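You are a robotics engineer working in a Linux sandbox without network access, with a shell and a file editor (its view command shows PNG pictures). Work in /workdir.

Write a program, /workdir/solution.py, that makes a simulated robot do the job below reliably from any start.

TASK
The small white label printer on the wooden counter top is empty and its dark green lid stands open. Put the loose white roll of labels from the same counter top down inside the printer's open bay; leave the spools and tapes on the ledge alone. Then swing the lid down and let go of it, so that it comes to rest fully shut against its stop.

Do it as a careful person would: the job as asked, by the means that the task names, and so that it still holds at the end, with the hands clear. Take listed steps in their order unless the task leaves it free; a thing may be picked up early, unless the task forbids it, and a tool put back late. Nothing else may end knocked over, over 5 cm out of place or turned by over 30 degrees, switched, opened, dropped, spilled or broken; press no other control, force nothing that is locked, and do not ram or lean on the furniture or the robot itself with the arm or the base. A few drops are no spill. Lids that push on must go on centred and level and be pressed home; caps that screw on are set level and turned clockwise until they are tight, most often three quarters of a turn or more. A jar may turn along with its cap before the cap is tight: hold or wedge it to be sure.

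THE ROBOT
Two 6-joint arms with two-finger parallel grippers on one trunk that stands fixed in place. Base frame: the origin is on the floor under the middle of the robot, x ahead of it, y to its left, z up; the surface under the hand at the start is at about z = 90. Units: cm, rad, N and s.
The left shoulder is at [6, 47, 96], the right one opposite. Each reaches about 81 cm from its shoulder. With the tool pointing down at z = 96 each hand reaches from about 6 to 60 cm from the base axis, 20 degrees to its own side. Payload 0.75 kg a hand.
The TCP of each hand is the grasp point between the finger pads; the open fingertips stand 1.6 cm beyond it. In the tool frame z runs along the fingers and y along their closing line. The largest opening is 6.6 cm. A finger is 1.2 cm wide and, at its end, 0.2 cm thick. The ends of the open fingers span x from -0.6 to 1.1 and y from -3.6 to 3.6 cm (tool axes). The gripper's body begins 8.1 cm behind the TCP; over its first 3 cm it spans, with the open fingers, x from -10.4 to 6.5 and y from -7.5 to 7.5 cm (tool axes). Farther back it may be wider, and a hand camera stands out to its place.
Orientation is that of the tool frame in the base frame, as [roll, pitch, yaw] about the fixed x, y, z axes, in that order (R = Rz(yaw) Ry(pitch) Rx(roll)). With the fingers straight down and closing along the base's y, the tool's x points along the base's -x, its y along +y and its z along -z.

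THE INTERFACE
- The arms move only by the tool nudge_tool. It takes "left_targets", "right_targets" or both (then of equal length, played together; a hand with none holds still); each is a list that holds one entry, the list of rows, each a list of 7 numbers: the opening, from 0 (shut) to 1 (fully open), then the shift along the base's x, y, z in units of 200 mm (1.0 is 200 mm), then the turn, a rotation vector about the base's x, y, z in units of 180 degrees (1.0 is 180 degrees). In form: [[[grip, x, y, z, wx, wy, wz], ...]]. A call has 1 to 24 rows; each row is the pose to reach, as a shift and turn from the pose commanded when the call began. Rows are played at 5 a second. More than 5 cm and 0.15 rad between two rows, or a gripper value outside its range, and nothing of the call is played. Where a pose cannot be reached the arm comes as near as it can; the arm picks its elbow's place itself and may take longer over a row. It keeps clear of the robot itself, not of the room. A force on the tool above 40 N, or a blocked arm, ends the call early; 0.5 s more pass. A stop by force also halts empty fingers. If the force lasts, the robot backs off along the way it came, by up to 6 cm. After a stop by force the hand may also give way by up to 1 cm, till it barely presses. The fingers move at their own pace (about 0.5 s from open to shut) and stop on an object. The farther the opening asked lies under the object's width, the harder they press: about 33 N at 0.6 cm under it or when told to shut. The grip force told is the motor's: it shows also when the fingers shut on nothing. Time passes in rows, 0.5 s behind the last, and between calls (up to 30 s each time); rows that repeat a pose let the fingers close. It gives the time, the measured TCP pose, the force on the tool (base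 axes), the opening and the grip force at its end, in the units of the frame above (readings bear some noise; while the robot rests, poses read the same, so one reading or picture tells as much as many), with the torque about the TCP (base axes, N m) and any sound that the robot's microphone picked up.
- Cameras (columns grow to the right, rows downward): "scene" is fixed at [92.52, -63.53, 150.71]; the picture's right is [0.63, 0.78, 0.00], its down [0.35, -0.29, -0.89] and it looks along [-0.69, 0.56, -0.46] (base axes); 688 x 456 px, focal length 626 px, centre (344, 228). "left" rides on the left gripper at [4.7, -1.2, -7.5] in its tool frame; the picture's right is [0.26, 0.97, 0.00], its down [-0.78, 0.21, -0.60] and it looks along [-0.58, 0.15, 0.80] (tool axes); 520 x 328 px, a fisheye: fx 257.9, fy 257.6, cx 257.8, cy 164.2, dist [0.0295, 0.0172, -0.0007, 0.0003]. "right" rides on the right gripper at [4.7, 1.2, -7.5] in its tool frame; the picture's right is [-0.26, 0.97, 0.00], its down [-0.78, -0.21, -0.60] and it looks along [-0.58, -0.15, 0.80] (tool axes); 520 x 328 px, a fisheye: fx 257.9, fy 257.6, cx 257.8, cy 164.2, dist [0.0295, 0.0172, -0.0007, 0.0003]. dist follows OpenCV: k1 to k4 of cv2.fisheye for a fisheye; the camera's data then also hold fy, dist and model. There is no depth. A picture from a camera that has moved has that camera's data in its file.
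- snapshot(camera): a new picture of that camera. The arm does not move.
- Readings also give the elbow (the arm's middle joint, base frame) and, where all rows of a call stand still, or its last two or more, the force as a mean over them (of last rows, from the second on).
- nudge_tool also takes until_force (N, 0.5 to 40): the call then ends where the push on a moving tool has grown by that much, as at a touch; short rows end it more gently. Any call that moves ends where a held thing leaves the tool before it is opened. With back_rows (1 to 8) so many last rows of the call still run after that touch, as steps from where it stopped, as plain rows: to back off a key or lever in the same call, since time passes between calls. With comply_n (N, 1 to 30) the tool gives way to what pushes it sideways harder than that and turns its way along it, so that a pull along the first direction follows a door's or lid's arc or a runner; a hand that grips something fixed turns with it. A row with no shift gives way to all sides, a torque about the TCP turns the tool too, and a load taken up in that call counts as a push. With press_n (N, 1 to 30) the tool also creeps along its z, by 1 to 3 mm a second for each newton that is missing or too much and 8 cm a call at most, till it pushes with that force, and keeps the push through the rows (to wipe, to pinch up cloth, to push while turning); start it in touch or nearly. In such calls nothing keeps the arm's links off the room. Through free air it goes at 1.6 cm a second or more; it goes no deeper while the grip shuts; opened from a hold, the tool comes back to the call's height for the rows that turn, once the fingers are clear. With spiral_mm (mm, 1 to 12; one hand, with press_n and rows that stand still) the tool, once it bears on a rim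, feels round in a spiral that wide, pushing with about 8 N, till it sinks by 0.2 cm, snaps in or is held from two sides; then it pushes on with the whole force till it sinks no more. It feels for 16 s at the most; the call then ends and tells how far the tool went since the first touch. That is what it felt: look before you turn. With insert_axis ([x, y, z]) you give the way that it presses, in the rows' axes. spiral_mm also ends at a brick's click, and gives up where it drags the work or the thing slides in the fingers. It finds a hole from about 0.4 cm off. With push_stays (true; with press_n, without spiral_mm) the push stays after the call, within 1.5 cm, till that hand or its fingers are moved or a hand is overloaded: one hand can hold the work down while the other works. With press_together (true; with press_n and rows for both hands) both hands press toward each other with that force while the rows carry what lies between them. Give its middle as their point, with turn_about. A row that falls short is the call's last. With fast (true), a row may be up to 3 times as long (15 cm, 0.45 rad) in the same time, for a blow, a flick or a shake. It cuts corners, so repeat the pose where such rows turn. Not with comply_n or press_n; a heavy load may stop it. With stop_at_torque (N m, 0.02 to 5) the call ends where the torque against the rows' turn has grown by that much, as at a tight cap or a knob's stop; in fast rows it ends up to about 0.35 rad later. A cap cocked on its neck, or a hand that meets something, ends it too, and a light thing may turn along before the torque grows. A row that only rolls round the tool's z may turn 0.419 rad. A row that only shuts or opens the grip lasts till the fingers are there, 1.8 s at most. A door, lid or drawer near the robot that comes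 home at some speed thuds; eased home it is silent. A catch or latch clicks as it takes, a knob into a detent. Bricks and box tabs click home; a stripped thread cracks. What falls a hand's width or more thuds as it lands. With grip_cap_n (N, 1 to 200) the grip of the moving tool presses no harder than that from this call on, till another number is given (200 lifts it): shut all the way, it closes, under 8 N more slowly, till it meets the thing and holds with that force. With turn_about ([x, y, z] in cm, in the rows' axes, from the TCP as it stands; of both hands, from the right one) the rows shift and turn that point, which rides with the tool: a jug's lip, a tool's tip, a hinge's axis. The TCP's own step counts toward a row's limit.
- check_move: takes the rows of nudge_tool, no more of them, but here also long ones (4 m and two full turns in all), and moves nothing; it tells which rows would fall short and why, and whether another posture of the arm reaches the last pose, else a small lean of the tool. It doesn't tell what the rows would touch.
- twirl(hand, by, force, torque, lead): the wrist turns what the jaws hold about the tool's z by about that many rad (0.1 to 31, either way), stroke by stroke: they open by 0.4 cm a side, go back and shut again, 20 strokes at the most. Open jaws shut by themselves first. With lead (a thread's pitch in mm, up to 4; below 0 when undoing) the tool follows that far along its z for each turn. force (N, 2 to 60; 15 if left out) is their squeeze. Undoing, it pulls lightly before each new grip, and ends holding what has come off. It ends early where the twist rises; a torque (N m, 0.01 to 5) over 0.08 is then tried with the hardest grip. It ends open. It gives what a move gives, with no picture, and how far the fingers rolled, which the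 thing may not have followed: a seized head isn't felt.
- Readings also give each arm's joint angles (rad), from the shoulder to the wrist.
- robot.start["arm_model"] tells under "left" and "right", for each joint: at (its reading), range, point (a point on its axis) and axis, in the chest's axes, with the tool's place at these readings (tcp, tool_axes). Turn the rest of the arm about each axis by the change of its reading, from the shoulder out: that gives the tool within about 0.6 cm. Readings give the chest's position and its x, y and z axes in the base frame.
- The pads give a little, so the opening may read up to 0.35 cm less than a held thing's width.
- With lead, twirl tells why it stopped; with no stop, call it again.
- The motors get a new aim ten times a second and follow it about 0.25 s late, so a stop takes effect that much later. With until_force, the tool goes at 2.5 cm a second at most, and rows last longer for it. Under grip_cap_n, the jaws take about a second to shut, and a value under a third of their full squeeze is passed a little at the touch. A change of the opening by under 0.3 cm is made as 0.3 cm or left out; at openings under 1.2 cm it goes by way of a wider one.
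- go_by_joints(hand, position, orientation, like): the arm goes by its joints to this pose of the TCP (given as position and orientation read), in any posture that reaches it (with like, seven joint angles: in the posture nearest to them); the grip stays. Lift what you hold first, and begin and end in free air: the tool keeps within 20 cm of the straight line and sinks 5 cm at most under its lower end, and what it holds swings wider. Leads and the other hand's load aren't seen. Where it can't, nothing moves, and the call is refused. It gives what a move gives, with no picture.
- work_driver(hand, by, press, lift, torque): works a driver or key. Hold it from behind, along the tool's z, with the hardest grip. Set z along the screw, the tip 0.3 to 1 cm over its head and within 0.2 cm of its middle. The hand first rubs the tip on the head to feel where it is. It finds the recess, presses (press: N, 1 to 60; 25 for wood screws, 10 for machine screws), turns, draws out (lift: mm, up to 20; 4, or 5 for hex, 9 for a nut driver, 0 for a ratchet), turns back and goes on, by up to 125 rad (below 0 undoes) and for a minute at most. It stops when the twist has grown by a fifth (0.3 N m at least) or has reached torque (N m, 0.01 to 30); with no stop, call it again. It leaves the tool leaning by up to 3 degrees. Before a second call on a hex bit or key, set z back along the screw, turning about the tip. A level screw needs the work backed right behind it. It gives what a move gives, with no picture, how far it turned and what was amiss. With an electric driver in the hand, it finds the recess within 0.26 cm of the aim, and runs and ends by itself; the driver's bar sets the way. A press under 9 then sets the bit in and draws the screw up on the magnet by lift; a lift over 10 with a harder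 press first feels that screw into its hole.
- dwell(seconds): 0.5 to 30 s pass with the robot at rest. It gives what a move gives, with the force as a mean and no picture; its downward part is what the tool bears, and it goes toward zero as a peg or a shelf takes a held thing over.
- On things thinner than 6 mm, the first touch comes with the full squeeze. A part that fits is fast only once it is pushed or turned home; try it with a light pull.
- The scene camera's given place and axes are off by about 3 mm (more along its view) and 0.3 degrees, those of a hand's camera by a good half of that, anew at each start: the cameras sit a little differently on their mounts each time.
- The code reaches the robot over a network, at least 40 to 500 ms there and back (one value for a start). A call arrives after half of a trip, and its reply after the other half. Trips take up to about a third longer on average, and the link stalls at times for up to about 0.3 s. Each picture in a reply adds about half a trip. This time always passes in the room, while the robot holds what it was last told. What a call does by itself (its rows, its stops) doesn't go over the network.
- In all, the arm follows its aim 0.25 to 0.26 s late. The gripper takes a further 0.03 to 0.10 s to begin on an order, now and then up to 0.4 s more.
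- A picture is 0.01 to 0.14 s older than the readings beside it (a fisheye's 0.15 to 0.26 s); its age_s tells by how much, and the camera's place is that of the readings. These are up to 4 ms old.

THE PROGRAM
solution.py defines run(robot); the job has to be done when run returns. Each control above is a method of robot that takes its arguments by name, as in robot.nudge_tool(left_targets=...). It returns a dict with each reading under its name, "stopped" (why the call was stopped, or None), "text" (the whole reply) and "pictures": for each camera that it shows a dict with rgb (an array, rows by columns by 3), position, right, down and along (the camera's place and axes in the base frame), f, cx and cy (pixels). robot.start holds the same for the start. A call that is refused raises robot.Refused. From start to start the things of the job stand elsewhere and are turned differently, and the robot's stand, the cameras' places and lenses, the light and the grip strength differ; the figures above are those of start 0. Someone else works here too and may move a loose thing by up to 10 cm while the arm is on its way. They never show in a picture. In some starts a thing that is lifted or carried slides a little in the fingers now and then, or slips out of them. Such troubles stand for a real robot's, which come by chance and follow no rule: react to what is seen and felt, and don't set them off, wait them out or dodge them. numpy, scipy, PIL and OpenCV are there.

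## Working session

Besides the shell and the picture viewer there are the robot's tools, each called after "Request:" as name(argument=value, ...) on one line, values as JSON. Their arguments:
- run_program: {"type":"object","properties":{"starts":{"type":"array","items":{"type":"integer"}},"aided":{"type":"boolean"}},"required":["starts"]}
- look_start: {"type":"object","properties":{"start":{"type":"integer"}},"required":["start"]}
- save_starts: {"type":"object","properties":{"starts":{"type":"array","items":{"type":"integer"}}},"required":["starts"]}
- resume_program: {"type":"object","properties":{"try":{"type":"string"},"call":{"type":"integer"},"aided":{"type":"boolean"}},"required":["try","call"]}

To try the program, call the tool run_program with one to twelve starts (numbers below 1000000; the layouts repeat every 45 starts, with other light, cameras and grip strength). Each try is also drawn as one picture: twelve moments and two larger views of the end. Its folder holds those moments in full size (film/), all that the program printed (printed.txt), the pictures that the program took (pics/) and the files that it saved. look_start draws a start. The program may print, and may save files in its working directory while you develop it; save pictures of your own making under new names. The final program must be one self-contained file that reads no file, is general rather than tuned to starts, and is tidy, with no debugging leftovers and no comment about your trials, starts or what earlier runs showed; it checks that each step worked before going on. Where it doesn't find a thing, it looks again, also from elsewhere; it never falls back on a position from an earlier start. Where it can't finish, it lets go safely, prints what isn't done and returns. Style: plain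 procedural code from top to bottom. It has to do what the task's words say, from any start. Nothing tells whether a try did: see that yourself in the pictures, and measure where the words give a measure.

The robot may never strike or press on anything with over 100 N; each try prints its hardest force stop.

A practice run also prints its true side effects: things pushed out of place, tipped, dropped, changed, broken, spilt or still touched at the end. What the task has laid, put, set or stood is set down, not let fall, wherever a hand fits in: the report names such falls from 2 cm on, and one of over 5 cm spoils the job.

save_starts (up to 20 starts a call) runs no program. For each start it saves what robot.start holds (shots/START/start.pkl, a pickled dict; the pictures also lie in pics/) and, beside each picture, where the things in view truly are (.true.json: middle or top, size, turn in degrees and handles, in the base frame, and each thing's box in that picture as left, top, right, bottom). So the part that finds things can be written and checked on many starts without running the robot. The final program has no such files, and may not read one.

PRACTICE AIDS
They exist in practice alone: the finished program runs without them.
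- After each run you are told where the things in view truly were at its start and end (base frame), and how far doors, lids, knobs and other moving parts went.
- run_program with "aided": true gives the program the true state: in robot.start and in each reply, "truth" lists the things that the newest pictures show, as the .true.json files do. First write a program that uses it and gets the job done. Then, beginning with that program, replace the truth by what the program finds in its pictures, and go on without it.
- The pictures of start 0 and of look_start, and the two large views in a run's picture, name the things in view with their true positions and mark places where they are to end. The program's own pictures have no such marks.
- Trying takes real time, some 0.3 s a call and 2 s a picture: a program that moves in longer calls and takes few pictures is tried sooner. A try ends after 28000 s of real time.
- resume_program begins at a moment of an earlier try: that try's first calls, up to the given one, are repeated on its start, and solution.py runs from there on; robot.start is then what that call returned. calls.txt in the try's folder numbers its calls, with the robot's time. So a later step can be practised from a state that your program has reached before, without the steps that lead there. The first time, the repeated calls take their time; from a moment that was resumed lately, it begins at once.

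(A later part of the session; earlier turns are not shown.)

```bash
cd /workdir && ls && cat p1_head.py p2_move.py
```

```text
__pycache__
build.sh
clr.py
dev
fit2.py
fitdev.py
geo.py
lst.py
m0.png
m1.png
m2.png
m3.png
mont.py
mp.py
p1_head.py
p2_move.py
p3_see.py
p4_task.py
pics
runs
shots
solution.py
start0
t1.py
t2.py
t3.py
tri.py
vw.py
z.png
"""Put the roll of labels into the label printer's bay and shut the lid.

The roll is wider than the gripper opens, so it is pinched by its wall, with one finger in its core.
The hands' readings are off by some millimetres and degrees; a model of the printer, fitted to a hand's
picture, tells by how much. Units are cm and rad. Printer frame: the origin is on the counter under the
middle of the bay, x points to the hinge, z up.
"""
import cv2
import numpy as np
from scipy.ndimage import gaussian_filter1d, map_coordinates
from scipy.optimize import least_squares
from scipy.spatial import ConvexHull
from scipy.spatial.transform import Rotation

UP = np.array([0.0, 0.0, 1.0])
SIDE = {"left": 1, "right": -1}
COUNTER_Z = 90.0

FULL_OPENING = 6.6
FINGERTIP = np.array([0.4, 0.0, 1.6])       # tool frame
FINGER_LINE = np.array([0.11, 0.0, 0.994])  # a finger's middle line, tool frame
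WRIST_BEHIND_TCP = 20.0
WRIST_REACH = 58.5                          # from the shoulder, with the elbow still a little bent

ROLL_RADIUS, CORE_RADIUS, ROLL_HEIGHT = 3.6, 1.28, 5.5
ROLL_WALL = 2.45                            # the opening that reads when the wall is pinched
PINCH_LEAN = np.radians(18)                 # of the tool against the roll's axis
PINCH_REACH, BAY_REACH = 63.5, 67.0         # from the shoulder, for an easy pinch and an easy loading

BAY_HALF = np.array([5.4, 5.92])
BAY_FLOOR, BAY_RIM, BAY_WALL = 1.3, 8.6, 0.58
HINGE = np.array([6.0, 0.0, 9.47])
LID_TOP, LID_OPEN = 9.4, np.radians(98)


class Setback(Exception):
    """A step did not work; the hand backs off and the program looks again."""


class GiveUp(Exception):
    """The job can't be finished; the text says why."""


# ---------------------------------------------------------------- geometry

def unit(vector):
    return vector / np.linalg.norm(vector, axis=-1, keepdims=True)


def turn(rotation_vector):
    return Rotation.from_rotvec(rotation_vector).as_matrix()


def heading(angle):
    return np.array([np.cos(angle), np.sin(angle), 0.0])


def tool_axes(azimuth, lean):
    """The fingers point down, swung out toward the azimuth by lean; the closing line is level."""
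    return turn(azimuth * UP) @ turn([0, -lean, 0]) @ np.diag([-1.0, 1.0, -1.0])


def circle(centre, normal, radii, count):
    """Points on circles round one centre, as [radius, angle, xyz]."""
    first = unit(np.cross(normal, np.eye(3)[np.argmin(np.abs(normal))]))
    angles = np.arange(count) * 2 * np.pi / count
    spokes = np.outer(np.cos(angles), first) + np.outer(np.sin(angles), np.cross(normal, first))
    return centre + np.multiply.outer(np.atleast_1d(radii), spokes)


def box(x_range, half_width, z_range):
    return np.array([[x, y, z] for x in x_range for y in (-half_width, half_width) for z in z_range])


def rounded_box(half, radius, heights):
    corner = [half - radius + radius * heading(angle)[:2] for angle in (0, np.pi / 4, np.pi / 2)]
    return np.array([[sx * x, sy * y, z] for sx in (-1, 1) for sy in (-1, 1) for x, y in corner for z in heights])


def swing(points, angle):
    """Open points of the lid by an angle, in the printer frame."""
    return HINGE + (points - HINGE) @ turn([0, angle, 0]).T


def printer_parts(lid_angle):
    """The printer's convex parts by name, each with its look and its corners."""
    button = [circle(np.array([-8.57, -4.01, z]), UP, 0.97, 12)[0] for z in (7.82, 8.12)]
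    return {
        "body": ("white", rounded_box(BAY_HALF + BAY_WALL, 1.0, (0.2, BAY_RIM))),
        "mouth": ("shade", rounded_box(BAY_HALF, 0.7, (BAY_RIM,))),
        "front": ("white", box((-10.57, -6.16), 6.49, (0.2, 7.51))),
        "button": ("green", np.vstack(button)),
        "tray": ("dark", box((-15.98, -10.57), 5.35, (0.2, 3.06))),
        "lid": ("green", swing(box((-5.92, 5.94), 6.43, (8.86, 9.37)), lid_angle)),
        "tab": ("green", swing(box((-7.1, -5.92), 1.09, (8.87, 9.57)), lid_angle)),
    }


def roll_points(face, axis):
    """Points on the roll's side, given the middle of a face and the axis out of that face."""
    return np.vstack([circle(face - depth * axis, axis, ROLL_RADIUS, 24)[0]
                      for depth in np.linspace(0, ROLL_HEIGHT, 5)])


def finger_points(side, opening):
    """Points on the edges of one wedge-shaped finger, in the tool frame."""
    back = np.linspace(0, 8.4, 22)
    thickness = np.interp(back, [0, 1.6, 3.6, 6.1], [0.2, 0.8, 1.45, 2.2])
    edges = (np.maximum(-0.2 - 0.47 * back, -3.2), np.minimum(1.0 + 0.21 * back, 2.8))
    return np.vstack([np.c_[x, side * (opening / 2 + depth), FINGERTIP[2] - back]
                      for x in edges for depth in (0 * back, thickness)])


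def gripper_points(opening):
    """Points on the fingers, the rail, the camera and the bracket, in the tool frame."""
    rail = [[x, y, z] for x in (-2.5, 2.2) for y in np.linspace(-7.7, 7.7, 9) for z in (-7, -10)]
    fittings = [[x, y, z] for x, z in ((5.6, -7), (6.5, -8.4), (-10.4, -12), (-9.8, -9.6), (-7, -9.2))
                for y in (-2.4, 0, 2.4)]
    return np.vstack([finger_points(1, opening), finger_points(-1, opening), rail, fittings])


def from_printer(job, points):
    x, y, yaw = job["printer"]
    return np.asarray(points) @ turn(yaw * UP).T + [x, y, COUNTER_Z]


def to_printer(job, points):
    x, y, yaw = job["printer"]
    return (np.asarray(points) - [x, y, COUNTER_Z]) @ turn(yaw * UP)


def printer_clearance(job, points):
    """The least distance of points in the base frame from the printer; below zero inside it."""
    def from_box(local, centre, half):
        excess = np.abs(local - centre) - half
        return np.linalg.norm(np.maximum(excess, 0), axis=1) + np.minimum(excess.max(axis=1), 0)

    local = to_printer(job, points)
    body = from_box(local, [0, 0, 0], [*(BAY_HALF + BAY_WALL), BAY_RIM])
    bay = from_box(local, [0, 0, 20], [*BAY_HALF, 20])
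    return min(np.maximum(body, -bay).min(),
               from_box(local, [-8.3, 0, 0], [2.2, 6.5, 8.3]).min(),
               from_box(local, [-13.2, 0, 0], [2.8, 5.4, 3.1]).min(),
               from_box(swing(local, -job["lid"]), [-0.55, 0, 9.15], [6.55, 6.45, 0.4]).min())


# ---------------------------------------------------------------- moving

def read_pose(job, hand):
    now = job["now"]
    return np.array(now[hand + "_position"]), Rotation.from_euler("xyz", now[hand + "_orientation"]).as_matrix()


def tool_pose(job, hand):
    """Where the tool is: its reading, put right by the error that was last seen."""
    position, axes = read_pose(job, hand)
    error = job["error"][hand]
    return position + error[3:], turn(error[:3]) @ axes


def opening(job, hand):
    return job["now"][hand + "_gripper_width"]


def bearing(job, hand, point):
    """The azimuth and the level distance of a point from the hand's shoulder."""
    x, y = (point - job["shoulder"][hand])[:2]
    return np.arctan2(y, x), np.hypot(x, y)


def within_reach(job, hand, position, axes):
    error = job["error"][hand]
    wrist = position - error[3:] - WRIST_BEHIND_TCP * turn(-error[:3]) @ axes[:, 2]
    return np.linalg.norm(wrist - job["shoulder"][hand]) < WRIST_REACH


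def lean_to_reach(job, hand, point, axes, anchor=(0, 0, 0)):
    """The pose that brings the anchor (tool frame) to the point, leaning out no more than the arm needs."""
    hinge_line = np.cross(heading(bearing(job, hand, point)[0]), UP)
    for lean in np.radians(np.arange(0, 60, 0.5)):
        leaned = turn(lean * hinge_line) @ axes
        if within_reach(job, hand, point - leaned @ anchor, leaned):
            break
    return point - leaned @ anchor, leaned


def note(job, reply):
    job["now"] = reply
    job["clicked"] |= "click" in reply["text"]
    return not reply["stopped"]


def play(job, hand, rows):
    return note(job, job["robot"].nudge_tool(**{hand + "_targets": [np.array(rows, float).tolist()]}))


def glide(job, hand, poses, step=3.0):
    """Lead the tool through the poses, by at most step cm a row. False if the arm was stopped."""
    path = [tool_pose(job, hand)]
    for position, axes in poses:
        start, start_axes = path[-1]
        twist = Rotation.from_matrix(axes @ start_axes.T).as_rotvec()
        count = int(np.ceil(max(np.linalg.norm(position - start) / step, np.linalg.norm(twist) / 0.12, 0.5)))
        path += [(start + share * (position - start), turn(share * twist) @ start_axes)
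                 for share in np.arange(1, count + 1) / count]
    path.append(path[-1])
    to_readings = turn(-job["error"][hand][:3])
    for first in range(0, len(path) - 1, 24):
        start, start_axes = path[first]
        rows = [[job["grip"][hand], *(position - start) / 20,
                 *to_readings @ Rotation.from_matrix(axes @ start_axes.T).as_rotvec() / np.pi]
                for position, axes in path[first + 1:first + 25]]
        if not play(job, hand, rows):
            return False
    return True


def miss(job, hand, position):
    return np.linalg.norm(tool_pose(job, hand)[0] - position)


def go(job, hand, poses, step=3.0, within=0.5):
    """Glide through the poses, then make up for what the soft joints lag behind the last one."""
    for _ in range(5):
        if not glide(job, hand, poses, step):
            raise Setback("the arm was stopped")
        poses = poses[-1:]
        if miss(job, hand, poses[0][0]) < within:
            return
    if miss(job, hand, poses[0][0]) > within + 0.6:
        raise Setback("the arm is held back")


def shift(job, hand, by, step=3.0, within=0.5):
    """Move the tool straight away from things; a stop on the way only delays it."""
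    position, axes = tool_pose(job, hand)
    pose = lean_to_reach(job, hand, position + by, axes)
    for _ in range(6):
        glide(job, hand, [pose], step)
        if miss(job, hand, pose[0]) < within:
            return


def set_grip(job, hand, width):
    job["grip"][hand] = width / FULL_OPENING
    for _ in range(3):
        if play(job, hand, [[job["grip"][hand], 0, 0, 0, 0, 0, 0]] * 3):
            return
```

```bash
cd /workdir && cat p3_see.py
```

```text
# ---------------------------------------------------------------- pictures

def project(view, points):
    """The pixels of points in the camera's frame."""
    x, y, z = np.moveaxis(points, -1, 0)
    if view.get("model") == "fisheye":
        radius = np.hypot(x, y) + 1e-9
        angle = np.arctan2(radius, z)
        scale = angle * np.polyval([*view["dist"][::-1], 1], angle ** 2) / radius
    else:
        scale = 1 / np.maximum(z, 1e-3)
    return np.stack([view["cx"] + view["f"] * scale * x, view["cy"] + view.get("fy", view["f"]) * scale * y], -1)


def sight_lines(view, pixels):
    """The unit directions of pixels in the camera's frame."""
    plane = (pixels - [view["cx"], view["cy"]]) / [view["f"], view.get("fy", view["f"])]
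    if view.get("model") != "fisheye":
        return unit(np.c_[plane, np.ones(len(plane))])
    bent = np.linalg.norm(plane, axis=1) + 1e-9
    angle = bent
    for _ in range(10):
        angle = bent / np.polyval([*view["dist"][::-1], 1], angle ** 2)
    return np.c_[plane * (np.sin(angle) / bent)[:, None], np.cos(angle)]


def camera_pose(view, error):
    """The camera's place and its axes (as columns), for an error of the pose that was read."""
    rotation = turn(error[:3])
    return view["pivot"] + error[3:6] + rotation @ (view["position"] - view["pivot"]), rotation @ view["axes"]


def pixels_of(view, points):
    place, axes = camera_pose(view, view["error"])
    return project(view, (points - place) @ axes)


def sample(image, pixels, outside=None):
    """The image's values at the pixels; beyond its border the nearest ones, or the given value."""
    return map_coordinates(image, [pixels[..., 1], pixels[..., 0]], order=1,
                           mode="nearest" if outside is None else "constant", cval=outside or 0)


def hide(view, points):
    """Mark the outline of a convex thing as hiding what lies behind it."""
    hull = cv2.convexHull(np.round(np.clip(pixels_of(view, points), -2000, 2000)).astype(np.int32))
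    cv2.fillConvexPoly(view["hidden"], hull, 1.0)
    cv2.polylines(view["hidden"], [hull], True, 1.0, 9)


def make_view(job, camera, picture):
    """A picture with its camera's pose, the maps in which each look stands out and what the fingers hide."""
    view = dict(picture, camera=camera, error=job["error"][camera], pivot=np.array(picture["position"]))
    view["axes"] = Rotation.from_matrix(np.array([picture[k] for k in ("right", "down", "along")]).T).as_matrix()
    view["colours"] = red, green, blue = cv2.split(cv2.GaussianBlur(picture["rgb"].astype(np.float32), (0, 0), 0.7))
    view["looks"] = {"white": 1.5 * (blue - red) / (blue + red + 60) + blue / 1000,
                     "dark": (0.3 * blue - red) / 365,
                     "green": (green - red) / (green + red + 40) - red / 1000,
                     "shade": -blue / 320}
    view["hidden"] = np.zeros_like(red)
    if camera in SIDE:
        view["pivot"] = read_pose(job, camera)[0]
        position, axes = tool_pose(job, camera)
        for side in (1, -1):
            finger = finger_points(side, opening(job, camera))
            for piece in (finger[:, 2] > -3.3, finger[:, 2] < -2.7):
                hide(view, position + finger[piece] @ axes.T)
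    return view


def look(job, camera):
    if camera in SIDE:
        note(job, job["robot"].dwell(seconds=0.5))
    return make_view(job, camera, job["robot"].snapshot(camera=camera)["pictures"][camera])


# ---------------------------------------------------------------- seeing the printer
# A guess holds ten numbers: the camera's error (turn, shift), the printer's x, y and yaw, and the lid's angle.

def printer_in_camera(view, guess):
    """The rotation and shift that take the printer frame into the camera's."""
    place, axes = camera_pose(view, guess)
    return axes.T @ turn(guess[8] * UP), axes.T @ (np.array([guess[6], guess[7], COUNTER_Z]) - place)


def part_outline(view, corners, rotation, offset, spacing):
    """Points along a convex part's outline, their pixels, their outward normals and the outline's polygon."""
    seen = corners @ rotation.T + offset
    middle = unit(seen.mean(axis=0))
    across = unit(np.cross(middle, [0, 1, 0]))
    flat = np.c_[seen @ across, seen @ np.cross(middle, across)] / np.maximum(seen @ middle, 0.1)[:, None]
    ring = corners[ConvexHull(flat, qhull_options="QJ").vertices]
    points, ahead, polygon = [], [], []
    for start, end in zip(ring, np.roll(ring, -1, axis=0)):
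        count = max(1, round(np.linalg.norm(end - start) / spacing))
        along = start + np.outer((np.arange(count) + 0.5) / count, end - start)
        points += [along]
        ahead += [along + 0.01 * (end - start)]
        polygon += [[start], along]
    pixels, ahead, polygon = (project(view, np.vstack(p) @ rotation.T + offset) for p in (points, ahead, polygon))
    return np.vstack(points), pixels, unit((ahead - pixels)[:, ::-1] * [1, -1] + 1e-12), polygon


def printer_edges(view, guess, spacing):
    """The printer's edges that the guess shows, part by part: name, look, points, pixels, outward normals."""
    rotation, offset = printer_in_camera(view, guess)
    eye = -rotation.T @ offset
    parts = printer_parts(guess[9])
    groups = [["tray"], ["front", "button"], ["body", "mouth"]]
    order = sum([groups[i] for i in ((2, 1, 0) if eye[0] < -10.4 else (2, 0, 1) if eye[0] < -6.1 else (0, 1, 2))], [])
    code = {"white": 1, "shade": 2, "dark": 3, "green": 4}
    labels = np.zeros(view["hidden"].shape, np.uint8)
    outlines = []
    for name in order + ["lid", "tab"]:
        kind, corners = parts[name]
        points, pixels, normals, polygon = part_outline(view, corners, rotation, offset, spacing)
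        cv2.fillPoly(labels, [np.round(8 * np.clip(polygon, -2000, 2000)).astype(np.int32)], code[kind], shift=3)
        outlines.append((name, kind, points, pixels, normals))
    edges = []
    for name, kind, points, pixels, normals in outlines:
        inner, outer = (sample(labels, np.round(pixels + away * normals), 99) for away in (-2, 2))
        if kind == "white":
            shown = np.isin(inner, (code["white"], code["shade"])) & (outer == 0)
        else:
            shown = (inner == code[kind]) & ~np.isin(outer, (code[kind], code["green"], 99))
        shown &= (points[:, 2] > 0.6) & (sample(view["hidden"], pixels) < 0.5)
        edges.append((name, kind, points[shown], pixels[shown], normals[shown]))
    return edges


def edge_contrast(view, kind, pixels, normals, away):
    """How much more a part's look stands out inside its edge than outside, summed for each set of pixels."""
    inner, outer = (sample(view["looks"][kind], pixels + side * away * normals) for side in (-1, 1))
    return (np.clip(inner - outer, -0.1, 0.2) * (1 - sample(view["hidden"], pixels, 1))).sum(axis=-1)


def refine_printer(view, guess, spread):
    """Fit the printer's edges; spread is the trust in each number. Gives the share of edges that agree, too."""
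    fit, share = guess.copy(), 0.0
    for width in (12, 8, 5, 3, 2.5) if view["camera"] in SIDE else (5, 4, 3, 2.5):
        steps = np.arange(-width - 1, width + 1.01, 0.5)
        edges = printer_edges(view, fit, 0.5)
        matches = []
        for name, kind, points, pixels, normals in edges:
            lines = pixels[:, None] + steps[:, None] * normals[:, None]
            drop = -2 * gaussian_filter1d(sample(view["looks"][kind], lines), 1.6, axis=1, order=1, mode="nearest")
            drop *= sample(view["hidden"], lines) < 0.5
            best = (drop * np.exp(-0.5 * (steps / width) ** 2))[:, 1:-1].argmax(axis=1) + 1
            before, peak, after = (drop[np.arange(len(best)), best + k] for k in (-1, 0, 1))
            away = steps[best] + np.clip(0.25 * (before - after) / np.minimum(before - 2 * peak + after, -1e-9), -1, 1)
            found = (peak > 0.012) & (peak >= before) & (peak >= after)
            matches.append(np.c_[points, pixels + away[:, None] * normals, normals, np.minimum(peak / 0.04, 1),
                                 np.full(len(peak), name in ("lid", "tab"))][found])
        points, pixels, normals, weights, on_lid = np.split(np.vstack(matches), [3, 5, 7, 8], axis=1)
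        if len(points) < 40:
            return guess, 0.0
        lid_angle = fit[9]

        def distances(trial):
            rotation, offset = printer_in_camera(view, trial)
            moved = np.where(on_lid > 0, swing(points, trial[9] - lid_angle), points)
            return ((project(view, moved @ rotation.T + offset) - pixels) * normals).sum(axis=1)

        softness = max(0.7, width / 4)

        def misfit(change):
            errors = weights[:, 0] * distances(guess + change * spread) / softness
            return np.r_[softness * np.sign(errors) * np.sqrt(np.log1p(errors ** 2)), change]

        fit = guess + spread * least_squares(misfit, (fit - guess) / spread, method="lm", max_nfev=300).x
        share = (np.abs(distances(fit)) < 1).sum() / max(sum(len(edge[2]) for edge in edges), 120)
    return fit, share


def search_printer(view, lid_angle):
    """Look for the printer all over the counter. Gives the best fit and the share of edges that agree."""
    nearby = np.array([[x, y, 0] for x in np.arange(-6, 6.0) for y in np.arange(-6, 6.0)]) + [0.5, 0.5, 0]
    ranked = []
    for x in (44, 56, 68):
        for y in (-24, -12, 0, 12, 24):
            for yaw in np.radians([-30, -15, 0, 15, 30]):
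                guess = np.r_[view["error"], x, y, yaw, lid_angle]
                rotation, offset = printer_in_camera(view, guess)
                shifts = (nearby @ turn(yaw * UP))[:, None]
                scores = sum(edge_contrast(view, kind, project(view, (points + shifts) @ rotation.T + offset), normals, 4)
                             for _, kind, points, _, normals in printer_edges(view, guess, 1.5) if kind != "shade")
                guess[6:8] += nearby[scores.argmax(), :2]
                ranked.append((scores.max(), guess))
    ranked.sort(key=lambda entry: -entry[0])
    camera = [0.06] * 3 + [0.5] * 3 if view["camera"] in SIDE else [0.002] * 3 + [0.1] * 3
    spread = np.array(camera + [5, 5, 0.3, 0.03])
    return max((refine_printer(view, guess, spread) for _, guess in ranked[:4]), key=lambda fit: fit[1])


def register(job, view):
    """Fit the printer where it is known to be, with the lid at any angle: the view's error, and that angle."""
    span = np.arange(-36, 37, 3) if view["camera"] in SIDE else np.arange(-6, 7, 2)
    slides = np.array([[column, row] for column in span for row in span])
    ranked = []
    for lid_angle in {job["lid"], *np.radians([0, 6, 14, 24, 36, 50, 66, 82, 98])}:
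        guess = np.r_[view["error"], job["printer"], lid_angle]
        edges = [edge for edge in printer_edges(view, guess, 1.0) if edge[1] != "shade"]
        pixels = np.vstack([edge[3] for edge in edges])
        if len(pixels) < 20:
            continue
        scores = sum(edge_contrast(view, kind, pixels + slides[:, None], normals, 3)
                     for _, kind, _, pixels, normals in edges)
        place, axes = camera_pose(view, guess)
        seen, expected = sight_lines(view, pixels.mean(axis=0) + [slides[scores.argmax()], [0, 0]]) @ axes.T
        guess[:3] += np.cross(seen, expected)
        guess[3:6] += place - camera_pose(view, guess)[0]
        ranked.append((scores.max(), guess))
    ranked.sort(key=lambda entry: -entry[0])
    camera = [0.1] * 3 + [1.5] * 3 if view["camera"] in SIDE else [0.005] * 3 + [0.3] * 3
    spread = np.array(camera + [1e-3, 1e-3, 1e-4, 0.2])
    fits = [refine_printer(view, guess, spread) for _, guess in ranked[:3]]
    return max(fits, key=lambda fit: fit[1], default=(None, 0.0))


# ---------------------------------------------------------------- seeing the roll

def core_candidates(view, middle, half):
    """Places on the level through the middle where a dark core shows in a pale face, the likeliest first."""
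    pitch = 0.2
    x, y = (np.arange(m - h - 3, m + h + 3, pitch) for m, h in zip(middle, half))
    level = np.stack([*np.meshgrid(x, y), np.full((len(y), len(x)), middle[2])], -1)
    pixels = pixels_of(view, level)
    red, green = (sample(colour, pixels) for colour in view["colours"][:2])
    shown = 1 - sample(view["hidden"], pixels, 1)
    across, along = np.meshgrid(*[np.arange(-15, 16) * pitch] * 2)
    radius, sector = np.hypot(across, along), np.floor(np.arctan2(along, across) * 4 / np.pi) % 8

    def mean(image, region):
        kernel = (region / region.sum()).astype(np.float32)
        seen = cv2.filter2D(shown, -1, kernel)
        return np.where(seen > 0.3, cv2.filter2D(image * shown, -1, kernel) / np.maximum(seen, 0.3), np.nan)

    face = np.array([mean(green, (radius > 1.8) & (radius < 2.9) & (sector == k)) for k in range(8)])
    core = mean(green, radius < 0.9)
    score = np.nan_to_num(np.where(np.isnan(face), 255, face).min(axis=0) - core)
    score *= (np.isfinite(face).sum(axis=0) >= 5) & (mean(red, radius < 0.9) > core - 3)
    score[:15] = score[-15:] = score[:, :15] = score[:, -15:] = 0
    peaks = np.argwhere((score > 30) & (score == cv2.dilate(score, np.ones((15, 15)))))
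    return [level[row, column] for row, column in sorted(peaks, key=lambda peak: -score[tuple(peak)])[:4]]


def fit_face(view, face, axis):
    """Fit the rims of the core and the face. Gives the face's middle and axis, or None if they don't fit."""
    place, axes = camera_pose(view, view["error"])
    tilts = circle(np.zeros(3), axis, 1, 4)[0, :2]
    start = np.r_[face, 0, 0]
    fit = start
    depth = unit(face - place)
    for width in (0.9, 0.6, 0.35, 0.25):
        steps = np.linspace(-width, width, 41)
        rims, radii, shown = [], [], []
        for radius in (CORE_RADIUS, ROLL_RADIUS):
            lines = pixels_of(view, circle(fit[:3], unit(axis + fit[3:] @ tilts), radius + steps, 48))
            slopes = np.array([gaussian_filter1d(sample(colour, lines), 1.5, axis=0, order=1, mode="nearest")
                               for colour in view["colours"]]) / (steps[1] - steps[0])
            strength = slopes[1] if radius == CORE_RADIUS else np.linalg.norm(slopes, axis=0)
            clear = sample(view["hidden"], lines, 1) < 0.5
            best, spokes = (strength * clear).argmax(axis=0), np.arange(48)
            found = (strength[best, spokes] > 40) & (best > 0) & (best < 40) & clear[20]
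            rims.append(lines[best, spokes][found])
            radii += [radius] * found.sum()
            shown.append(clear[20].sum())
        if len(radii) < 16:
            return None
        lines, radii = sight_lines(view, np.vstack(rims)) @ axes.T, np.array(radii)

        def misfit(trial):
            normal = unit(axis + trial[3:] @ tilts)
            hits = place + lines * ((trial[:3] - place) @ normal / (lines @ normal))[:, None]
            trust = 0.01 if view["camera"] in SIDE else 0.3
            return np.r_[np.linalg.norm(hits - trial[:3], axis=1) - radii, 0.1 * trial[3:],
                         trust * (trial[:3] - face) @ depth]

        fit = least_squares(misfit, fit, loss="cauchy", f_scale=width / 6).x
    agree = np.abs(misfit(fit)[:-3]) < 0.04 + 0.5 * np.linalg.norm(fit[:3] - place) / view["f"]
    core, rim = (agree[radii == radius].sum() for radius in (CORE_RADIUS, ROLL_RADIUS))
    if core < 0.4 * shown[0] or rim < 0.3 * shown[1] or core + rim < 20:
        return None
    return fit[:3], unit(axis + fit[3:] @ tilts)


def standing_roll(view, middle, half):
    """The middle of the top face of a roll that stands within half (x, y) of the given place, or None."""
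    for candidate in core_candidates(view, middle, half):
        found = fit_face(view, candidate, UP)
        if found and found[1][2] > 0.96 and np.linalg.norm(found[0] - candidate) < 4:
            return found[0]
    return None
```

```bash
cd /workdir && cat p4_task.py; cat build.sh dev/wrap.py vw.py t2.py
```

```text
# ---------------------------------------------------------------- finding things

def other(hand):
    return "right" if hand == "left" else "left"


def nearer_hand(job, point):
    return min(SIDE, key=lambda hand: bearing(job, hand, point)[1])


def rise(job, hand):
    """Straight up, till the fingers and what they hold are higher than the printer's body."""
    lacking = COUNTER_Z + 18 - tool_pose(job, hand)[0][2]
    if lacking > 1.5:
        shift(job, hand, lacking * UP, 1.5, 1.5)


def go_home(job, hand):
    if miss(job, hand, job["home"][hand][0]) > 4:
        rise(job, hand)
        go(job, hand, [job["home"][hand]], within=2)


def survey(job):
    """Pictures of the counter: from the scene camera, then from each hand in several places."""
    yield look(job, "scene")
    for hand in SIDE:
        go_home(job, other(hand))
        rise(job, hand)
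        for reach, azimuth in ((32, -35), (34, -60), (32, -10), (24, -35), (42, -20), (42, -45)):
            azimuth = np.radians(azimuth) * SIDE[hand]
            position = job["shoulder"][hand] + reach * heading(azimuth) + 20 * UP
            go(job, hand, [lean_to_reach(job, hand, position, tool_axes(azimuth, 0))], within=2)
            set_grip(job, hand, FULL_OPENING)
            yield look(job, hand)


def find_printer(job):
    for view in survey(job):
        fit, share = search_printer(view, job["lid"])
        if share > 0.38:
            job["printer"], job["error"][view["camera"]] = fit[6:9], fit[:6]
            return
    raise GiveUp("the printer was not found")


def bay_azimuth(job, hand):
    """The tool's azimuth at the bay, which leaves the outer finger the bay's longer side."""
    return job["printer"][2] - SIDE[hand] * np.radians(22)


def inspect_printer(job, hand):
    """Look at the printer from close by, which tells the hand's error and the lid's angle. Gives the view."""
    go_home(job, other(hand))
    rise(job, hand)
    azimuth = bay_azimuth(job, hand)
    for back, aside, height, lean in ((8.5, 2, 19, 20), (11, 4, 20, 12), (9, 5, 17, 24), (14, 0, 21, 10)):
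        position = from_printer(job, [0, SIDE[hand] * aside, height]) - back * heading(azimuth)
        radial, distance = bearing(job, hand, position)
        position -= max(0, distance - 59) * heading(radial)
        go(job, hand, [lean_to_reach(job, hand, position, tool_axes(azimuth, np.radians(lean)))], within=1)
        set_grip(job, hand, FULL_OPENING)
        view = look(job, hand)
        fit, share = register(job, view)
        if share > 0.42:
            view["error"] = job["error"][hand] = fit[:6]
            job["lid"] = fit[9]
            return view
    job["printer"] = None
    raise Setback("the printer is not where it was")


def roll_in_bay(job, view):
    face = standing_roll(view, from_printer(job, [0, 0, BAY_FLOOR + ROLL_HEIGHT]), (3, 3))
    return face is not None and np.all(np.abs(to_printer(job, face)[:2]) < 3)


def find_roll(job):
    middle = from_printer(job, [-4, 8, ROLL_HEIGHT])
    for view in survey(job):
        face = standing_roll(view, middle, (17, 31))
        if face is not None:
            return face
    raise GiveUp("the roll was not found")


# ---------------------------------------------------------------- handling the roll
# job["held"] holds the middle of the pinched roll's upper face and its axis, in the tool frame.

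def pinch_pose(job, hand, face, azimuth, gap):
    """The pose with one finger this far short of its place in the core; less deep where the tool must lean far."""
    mouth, axes = np.array([0.34, 2.4 * SIDE[hand], 0.27]), tool_axes(azimuth, PINCH_LEAN)
    lean = np.arccos(-lean_to_reach(job, hand, face, axes, mouth)[1][2, 2])
    return lean_to_reach(job, hand, face, axes, mouth + (gap + 2.5 * max(0, lean - 0.45)) * FINGER_LINE)


def pinch_azimuth(job, hand, face):
    """The azimuth nearest to the arm's own from which the gripper keeps clear of the printer."""
    def merit(offset):
        position, axes = pinch_pose(job, hand, face, radial + offset, 0)
        clearance = printer_clearance(job, position + gripper_points(4.2) @ axes.T)
        return min(clearance, 1.8) - 0.3 * abs(offset)

    radial = bearing(job, hand, face)[0]
    return radial + max(np.radians(np.arange(-90, 91, 10)), key=merit)


def pinching(job, hand):
    return job["grip"][hand] == 0 and abs(opening(job, hand) - ROLL_WALL) < 0.6


def check_hold(job, hand):
    """Make sure that the roll is still in the fingers, and see how it sits there now."""
    view = look(job, hand)
    if not pinching(job, hand):
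        raise Setback("the roll is not in the fingers")
    position, axes = tool_pose(job, hand)
    face, axis = job["held"]
    for slid in (0, 0.7):
        found = fit_face(view, position + axes @ (face - slid * axis), axes @ axis)
        if found:
            job["held"] = (found[0] - position) @ axes, found[1] @ axes
            return


def pick(job, hand, face):
    """Pinch the wall of the standing roll, steering by the hand's camera, and lift it a little."""
    azimuth = pinch_azimuth(job, hand, face)
    position, axes = pinch_pose(job, hand, face, azimuth, 11)
    go(job, hand, [lean_to_reach(job, hand, position - 3 * heading(azimuth), axes)], within=1)
    face = standing_roll(look(job, hand), face, (12, 12))
    if face is None or bearing(job, hand, face)[1] > PINCH_REACH + 5:
        raise Setback("the roll is not where it was")
    azimuth = pinch_azimuth(job, hand, face)
    job["grip"][hand] = 4.2 / FULL_OPENING
    path = [8]
    for gap in (5, 2.6, 2.6, 2.6):
        go(job, hand, [pinch_pose(job, hand, face, azimuth, g) for g in path + [gap]], 0.3 * gap, 0.08 * gap)
        path, expected, face = [], face, standing_roll(look(job, hand), face, (2.5, 2.5))
        if face is None or np.linalg.norm(face - expected) > 2.5:
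            raise Setback("the roll is not where it was")
        if gap < 3 and np.linalg.norm(face - expected) < 0.25:
            break
    go(job, hand, [pinch_pose(job, hand, face, azimuth, 0.6)], 0.4, 0.25)
    go(job, hand, [pinch_pose(job, hand, face, azimuth, 0)], 0.3, 0.18)
    set_grip(job, hand, 0)
    position, axes = tool_pose(job, hand)
    job["held"] = (face - position) @ axes, UP @ axes
    check_hold(job, hand)
    shift(job, hand, 2 * UP, 0.6)
    check_hold(job, hand)


def carry_pose(job, hand, azimuth, foot):
    """The tool's pose with the roll as upright as the reach allows and its lowest point level with the foot."""
    face, axis = job["held"]
    axes = tool_axes(azimuth, PINCH_LEAN)
    upright = turn(np.cross(axes @ axis, UP)) @ axes
    half_height = ROLL_HEIGHT / 2
    for _ in range(3):
        position, axes = lean_to_reach(job, hand, foot + half_height * UP, upright, face - axis * ROLL_HEIGHT / 2)
        half_height = np.ptp(roll_points(face, axis) @ axes[2]) / 2
    return position, axes


def load_clearance(job, position, axes):
    return printer_clearance(job, position + np.vstack([roll_points(*job["held"]), gripper_points(3.2)]) @ axes.T)


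def foot_of(job, hand):
    """The place under the held roll's middle, at the height of its lowest point."""
    position, axes = tool_pose(job, hand)
    points = position + roll_points(*job["held"]) @ axes.T
    return np.r_[points.mean(axis=0)[:2], points[:, 2].min()]


def tool_azimuth(job, hand):
    x, y, _ = tool_pose(job, hand)[1][:, 1]
    return np.arctan2(-x, y)


def let_go(job, hand):
    """Open a little and draw the finger out of the core."""
    set_grip(job, hand, 3.3)
    out = -tool_pose(job, hand)[1] @ FINGER_LINE
    shift(job, hand, 3 * out, 0.6, 0.8)
    shift(job, hand, 6 * out, 2, 2)


def set_down(job, hand, azimuth, foot):
    go(job, hand, [carry_pose(job, hand, azimuth, foot + UP)], 0.5, 0.3)
    for _ in range(3):
        glide(job, hand, [carry_pose(job, hand, azimuth, foot - 0.2 * UP)], 0.4)
        if foot_of(job, hand)[2] < foot[2] + 0.3:
            break
    let_go(job, hand)


def relay_spot(job, hand):
    """The place beside the printer's tray where this hand leaves the roll for the other."""
    return from_printer(job, [-13.5, SIDE[hand] * 10.8, 0])


def pass_on(job, hand):
    spot = relay_spot(job, hand)
    azimuth = pinch_azimuth(job, hand, spot + ROLL_HEIGHT * UP)
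    start, start_azimuth = foot_of(job, hand), tool_azimuth(job, hand)
    aside = from_printer(job, [-11, SIDE[hand] * 13, 0])
    go(job, hand, [carry_pose(job, hand, azimuth, place + max(2.2, start[2] - COUNTER_Z) * UP) for place in (aside, spot)], 1.5)
    check_hold(job, hand)
    set_down(job, hand, azimuth, spot)


def roomiest_foot(job, hand, azimuth, height):
    """The place in the bay, at this height, that leaves the roll and the fingers the most room."""
    middle = from_printer(job, [0, 0, height])
    position, axes = carry_pose(job, hand, azimuth, middle)
    offsets = [np.array([x, y, 0]) for x in np.arange(-1, 1.1, 0.2) for y in np.arange(-1.4, 1.5, 0.2)]
    return middle + max(offsets, key=lambda o: load_clearance(job, position + o, axes) - 0.1 * np.linalg.norm(o))


def put_in_bay(job, hand):
    """Carry the roll low to the printer, lift it over the rim and stand it on the bay's floor."""
    azimuth, start_azimuth, start = bay_azimuth(job, hand), tool_azimuth(job, hand), foot_of(job, hand)
    toward = (from_printer(job, [-4, 0, 0]) - start) * [1, 1, 0]
    beside = start
    for share in np.linspace(0, 1, 30):
        if load_clearance(job, *carry_pose(job, hand, start_azimuth, start + share * toward)) < 2.8:
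            break
        beside = start + share * toward
    level = COUNTER_Z + BAY_RIM + 3
    go(job, hand, [carry_pose(job, hand, start_azimuth, np.r_[beside[:2], z]) for z in np.linspace(start[2], level, 4)], 1.5)
    check_hold(job, hand)
    entry = roomiest_foot(job, hand, azimuth, BAY_RIM - 2)
    go(job, hand, [carry_pose(job, hand, start_azimuth + share * (azimuth - start_azimuth),
                              np.r_[(beside + share * (entry - beside))[:2], level]) for share in (0.33, 0.67, 1)], 1.5)
    check_hold(job, hand)
    entry = roomiest_foot(job, hand, azimuth, BAY_RIM - 2)
    go(job, hand, [carry_pose(job, hand, azimuth, entry + 2.9 * UP)], 0.8, 0.3)
    go(job, hand, [carry_pose(job, hand, azimuth, entry)], 0.6)
    go(job, hand, [carry_pose(job, hand, azimuth, roomiest_foot(job, hand, azimuth, 4))], 0.6, 0.4)
    check_hold(job, hand)
    set_down(job, hand, azimuth, roomiest_foot(job, hand, azimuth, BAY_FLOOR))


def reaches_bay(job, hand):
    bay = from_printer(job, [0, 0, 0])
    return bearing(job, hand, bay)[1] < max(BAY_REACH, bearing(job, other(hand), bay)[1])


def picking_hand(job, face):
    """The hand nearer to the roll, unless only the other can load it and is able to take it."""
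    hand = nearer_hand(job, face)
    left_for_other = np.linalg.norm((face - relay_spot(job, hand))[:2]) < 2.5
    if not reaches_bay(job, hand) and (left_for_other or bearing(job, other(hand), face)[1] < PINCH_REACH):
        return other(hand)
    return hand


def load_roll(job):
    hand, face = "left", None
    for _ in range(12):
        try:
            if not pinching(job, hand):
                if job["printer"] is None:
                    find_printer(job)
                if job["carried"] and roll_in_bay(job, inspect_printer(job, hand)):
                    return
                job["carried"] = False
                face = find_roll(job) if face is None else face
                hand = picking_hand(job, face)
                inspect_printer(job, hand)
                pick(job, hand, face)
            if reaches_bay(job, hand):
                job["carried"], face = True, None
                put_in_bay(job, hand)
            else:
                pass_on(job, hand)
                face = relay_spot(job, hand) + ROLL_HEIGHT * UP
        except Setback as setback:
            print("Trying again:", setback)
            face = None
            if not pinching(job, hand) and job["grip"][hand] == 0 and opening(job, hand) > 0.5:
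                let_go(job, hand)
            rise(job, hand)
    raise GiveUp("the roll could not be brought into the bay")


# ---------------------------------------------------------------- shutting the lid

def lid_pose(job, hand, angle, gap):
    """The shut fingers' tip this far off the lid's outer face: from the side while it stands, later from above."""
    standing = np.clip((np.degrees(angle) - 15) / 60, 0, 1)
    tip = from_printer(job, swing(np.array([-4.3 + standing, SIDE[hand] * (1.2 + 2.2 * standing), LID_TOP + gap]), angle))
    radial = bearing(job, hand, tip)[0]
    sideways = job["printer"][2] - SIDE[hand] * np.radians(64)
    for share in np.linspace(standing, 0, 12):
        axes = tool_axes(radial + share * (sideways - radial), np.radians(32 + 41 * standing))
        if within_reach(job, hand, tip - axes @ FINGERTIP, axes):
            break
    return lean_to_reach(job, hand, tip, axes, FINGERTIP)


def swing_lid_down(job, hand):
    """Lead the lid along its arc with the shut fingers, then press little by little till the catch clicks."""
    set_grip(job, hand, 0)
    position, axes = lid_pose(job, hand, job["lid"], 3.5)
    go(job, hand, [(position - 8 * axes[:, 2], axes)], within=1)
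    go(job, hand, [(position, axes)], 1.5)
    job["clicked"] = False
    go(job, hand, [lid_pose(job, hand, angle, 0) for angle in np.linspace(job["lid"], np.radians(8), 12)], 0.8, 0.8)
    go(job, hand, [lid_pose(job, hand, np.radians(4), 0)], 0.3, 0.8)
    position, axes = lid_pose(job, hand, 0, 0)
    for _ in range(12):
        if job["clicked"] or not glide(job, hand, [(np.r_[position[:2], tool_pose(job, hand)[0][2] - 0.5], axes)], 0.2):
            break


def shut_lid(job):
    hand = nearer_hand(job, from_printer(job, [8, 0, 0]))
    job["clicked"], presses = False, 0
    for _ in range(6):
        try:
            if job["printer"] is None:
                find_printer(job)
            inspect_printer(job, hand)
            if job["lid"] < np.radians(3 if job["clicked"] else 1 if presses > 1 else -90):
                return
            swing_lid_down(job, hand)
            presses += 1
        except Setback as setback:
            print("Trying again:", setback)
        shift(job, hand, 6 * UP - 3 * tool_pose(job, hand)[1][:, 2], 1.5, 1.5)
    raise GiveUp("the lid does not shut")


# ---------------------------------------------------------------- the job

def run(robot):
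    start = robot.start
    job = {"robot": robot, "now": start, "printer": None, "lid": LID_OPEN, "clicked": False, "carried": False,
           "grip": {hand: 1.0 for hand in SIDE}, "error": {camera: np.zeros(6) for camera in ("left", "right", "scene")}}
    job["home"] = {hand: read_pose(job, hand) for hand in SIDE}
    job["shoulder"] = {hand: start["chest position"] + np.array(start["arm_model"][hand]["point"][1]) @ start["chest axes"]
                       for hand in SIDE}
    try:
        load_roll(job)
        shut_lid(job)
        print("Done: the roll is in the bay and the lid is shut.")
    except GiveUp as reason:
        print("Not done:", reason)
    for hand in SIDE:
        go_home(job, hand)
#!/bin/bash
cd /workdir; cat p1_head.py p2_move.py p3_see.py p4_task.py > solution.py
[ "$1" = dev ] && cat dev/wrap.py >> solution.py
python3 -m py_compile solution.py && echo built $(wc -l < solution.py)


# ======== development logging ========
import pickle as _pk
np.set_printoptions(precision=2, suppress=True, linewidth=200)
_D={'f':None,'views':[],'truth':{},'depth':0,'job':None,'calls':[]}
def _log(*a):
    if _D['f'] is None: _D['f']=open('dbg.txt','w')
    j=_D['job']; print(f"{j['now']['time']:6.1f}" if j else '', ' '*_D['depth'],*a,file=_D['f'],flush=True)
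def _fmt(x):
    if isinstance(x,dict): return '{}'
    if isinstance(x,tuple): return '('+', '.join(_fmt(y) for y in x)+')'
    if isinstance(x,float): return f'{x:.2f}'
    return str(x)
def _wrap(name):
    f=globals()[name]
    def g(*a,**k):
        if a and isinstance(a[0],dict) and 'robot' in a[0]: _D['job']=a[0]
        _log('>',name,*[_fmt(x) for x in a[1:]]);_D['depth']+=1
        try: r=f(*a,**k)
        except Setback as e:
            if not hasattr(e,'seen'): e.seen=1;_log('SETBACK',e)
            raise
        finally: _D['depth']-=1
        if r is not None and not isinstance(r,dict): _log('<',name,_fmt(r))
        return r
    globals()[name]=g
for _n in 'find_printer find_roll inspect_printer roll_in_bay pick pass_on put_in_bay set_down let_go shut_lid swing_lid_down pick_lying stand_up regrasp put_back lay_in_bay'.split():
    if _n in globals(): _wrap(_n)
def look(job,camera):
    _D['job']=job;rb=job['robot']
    if camera in SIDE: note(job,rb.dwell(seconds=0.5))
    r=rb.snapshot(camera=camera);pic=r['pictures'][camera]
    T={t['name']:t for t in (r.get('truth') or [])};_D['truth']=T
    _D['views'].append(dict(camera=camera,pic=pic,truth=T,job={k:(dict(v) if isinstance(v,dict) else v) for k,v in job.items() if k not in('robot','now')},now={k:v for k,v in job['now'].items() if k not in('pictures','arm_model')}))
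    t=T.get('label roll');l=T.get('label printer lid')
    if l: _D['org']=np.array(l['pivot'])-[6.0,0,9.3]
    _log('look',len(_D['views'])-1,camera,*(['T roll',t['centre'],t['tilt']] if t else []),*(['lid',l['now'],l['pivot']] if l else []))
    return make_view(job,camera,pic)
def _state(job,hand):
    p,R=tool_pose(job,hand);q,Q=read_pose(job,hand)
    return (to_printer(job,p) if job['printer'] is not None else p),round(np.degrees(np.arccos(-R[2,2]))),np.linalg.norm(q-20*Q[:,2]-job['shoulder'][hand])
_gl=glide
def glide(job,hand,poses,step=3.0):
    p0=tool_pose(job,hand)[0];r=_gl(job,hand,poses,step);p,lean,d=_state(job,hand);m=tool_pose(job,hand)[0]-poses[-1][0]
    if np.linalg.norm(poses[-1][0]-p0)>1.2 or not r or job.get('lid',1)<1.8 and job['grip'][hand]==0 and opening(job,hand)<.5 and p[2]<13:
        _log('gl',hand[0],p,'miss',m,'lean',lean,'d %.1f'%d,'F %.0f'%np.linalg.norm(job['now'][hand+'_wrist_force']),'w',opening(job,hand),'' if r else 'STOPPED')
    return r
_play=play
def play(job,hand,rows):
    b=job['now'];r=_play(job,hand,rows);n=job['now']
    _D['calls'].append(dict(hand=hand,rows=np.array(rows),now={k:v for k,v in n.items() if k not in('pictures','arm_model','truth')},d=_state(job,hand)[2]))
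    std=('time','left_','right_','chest','left joints','right joints','stops so far','stopped in')
    extra=[l for l in n['text'].split('\n') if not l.startswith(std) and l.strip()]
    if n['stopped'] or extra: _log('!!',(n['stopped'] or '')[:110],extra,n[hand+'_wrist_force'])
    return r
_reg=register
def register(job,view):
    f,s=_reg(job,view)
    if f is not None: _log('register',np.degrees(f[:3]),f[3:6],'lid',round(np.degrees(f[9]),1),'share',round(s,2))
    return f,s
_sp=search_printer
def search_printer(view,a):
    f,s=_sp(view,a);_log('search',f[6:8],np.degrees(f[8:]),round(s,2));return f,s
_sr=standing_roll
def standing_roll(view,m,h):
    f=_sr(view,m,h);_log('standing_roll',f);return f
_hr=check_hold
def check_hold(job,hand):
    old=job['held'];x=_hr(job,hand);r=job['held']
    p,R=tool_pose(job,hand);c=to_printer(job,p+R@(r[0]-2.75*r[1]));T=_D['truth'];e=''
    if 'label roll' in T and 'org' in _D: e=np.array(T['label roll']['centre'])-_D['org']-c
    _log('held',r[0],r[1],'SAME' if r is old else '','centre',c,'tilt',round(np.degrees(np.arccos((R@r[1])[2]))),'true-est',e,'w',opening(job,hand))
    return x
_run=run
def run(robot):
    try:
        _run(robot)
        if _D['job'] and _D['job']['printer'] is not None: register(_D['job'],look(_D['job'],'scene'))
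    finally:
        _pk.dump(_D['views'],open('views.pkl','wb'));_pk.dump(_D['calls'],open('calls.pkl','wb'))
import pickle,sys,numpy as np,cv2
exec(open('solution.py').read().split("# ======== dev")[0]);np.set_printoptions(precision=2,suppress=True,linewidth=170)
_C={}
def views(run):
    if run not in _C: _C[run]=pickle.load(open(f'runs/{run}/views.pkl','rb'))
    return _C[run]
def load(run,i):
    v=views(run)[i];job=dict(v['job'],now=v['now']);return job,make_view(job,v['camera'],v['pic']),v['truth']
def canvas(view,k=1.5): return cv2.resize(view['rgb'][:,:,::-1],None,fx=k,fy=k,interpolation=cv2.INTER_CUBIC)
def dots(im,view,P,col=(255,0,255)):
    k=im.shape[1]/view['rgb'].shape[1]
    for u in pixels_of(view,np.reshape(P,(-1,3))): cv2.circle(im,tuple(np.round((u+.5)*k-.5).astype(int)),1,col,-1)
def sheet(ims,cols=2,out='z.png'):
    H=max(i.shape[0] for i in ims);W=max(i.shape[1] for i in ims)
    ims=[cv2.copyMakeBorder(i,0,H-i.shape[0],0,W-i.shape[1],0) for i in ims]
    while len(ims)%cols: ims.append(ims[0]*0)
    cv2.imwrite(out,np.vstack([np.hstack(ims[i:i+cols]) for i in range(0,len(ims),cols)]))
exec(open('solution.py').read().split("# ======== dev")[0]);np.set_printoptions(precision=2,suppress=True,linewidth=160)
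for b in ((48.2,7),(53.2,2),(58.2,-8),(58.2,2)):
    job={'error':{h:np.zeros(6) for h in SIDE}};job['printer']=np.array([*b,0]);job['shoulder']={'left':np.array([6,47,96.]),'right':np.array([6,-47,96.])}
    h=nearer_hand(job,from_printer(job,[8,0,0]));G=gripper_points(0);nf=176
    F=np.vstack([G[:nf],(G[:44]+G[44:88])/2,(G[88:132]+G[132:176])/2]);B=G[nf:]
    lid=LID_OPEN;print(b,h)
    def lidd(P,a):
        ex=np.abs(swing(to_printer(job,P),-a)-[0,0,9.1])-[5.95,6.43,.26];return (np.linalg.norm(np.maximum(ex,0),axis=1)+np.minimum(ex.max(1),0))
    seq=[(98,3.5),(98,2),(98,1)]+[(a,0) for a in np.linspace(98,0,50)]
    for k,(a,gap) in enumerate(seq):
        p,R=lid_pose(job,h,np.radians(a),gap);d0=lidd(p+F@R.T,lid).min()
        while lid>0 and lidd(p+F@R.T,lid).min()<0.1: lid-=.005
        job['lid']=lid
        if k<1 or k%7==3: print(round(a),gap,'lid',round(np.degrees(lid)),'fd',round(d0,1),'contact',F[lidd(p+F@R.T,lid).argmin()],'body clr',round(printer_clearance(job,p+B@R.T),1),'z',R[:,2],within_reach(job,h,p,R))
```

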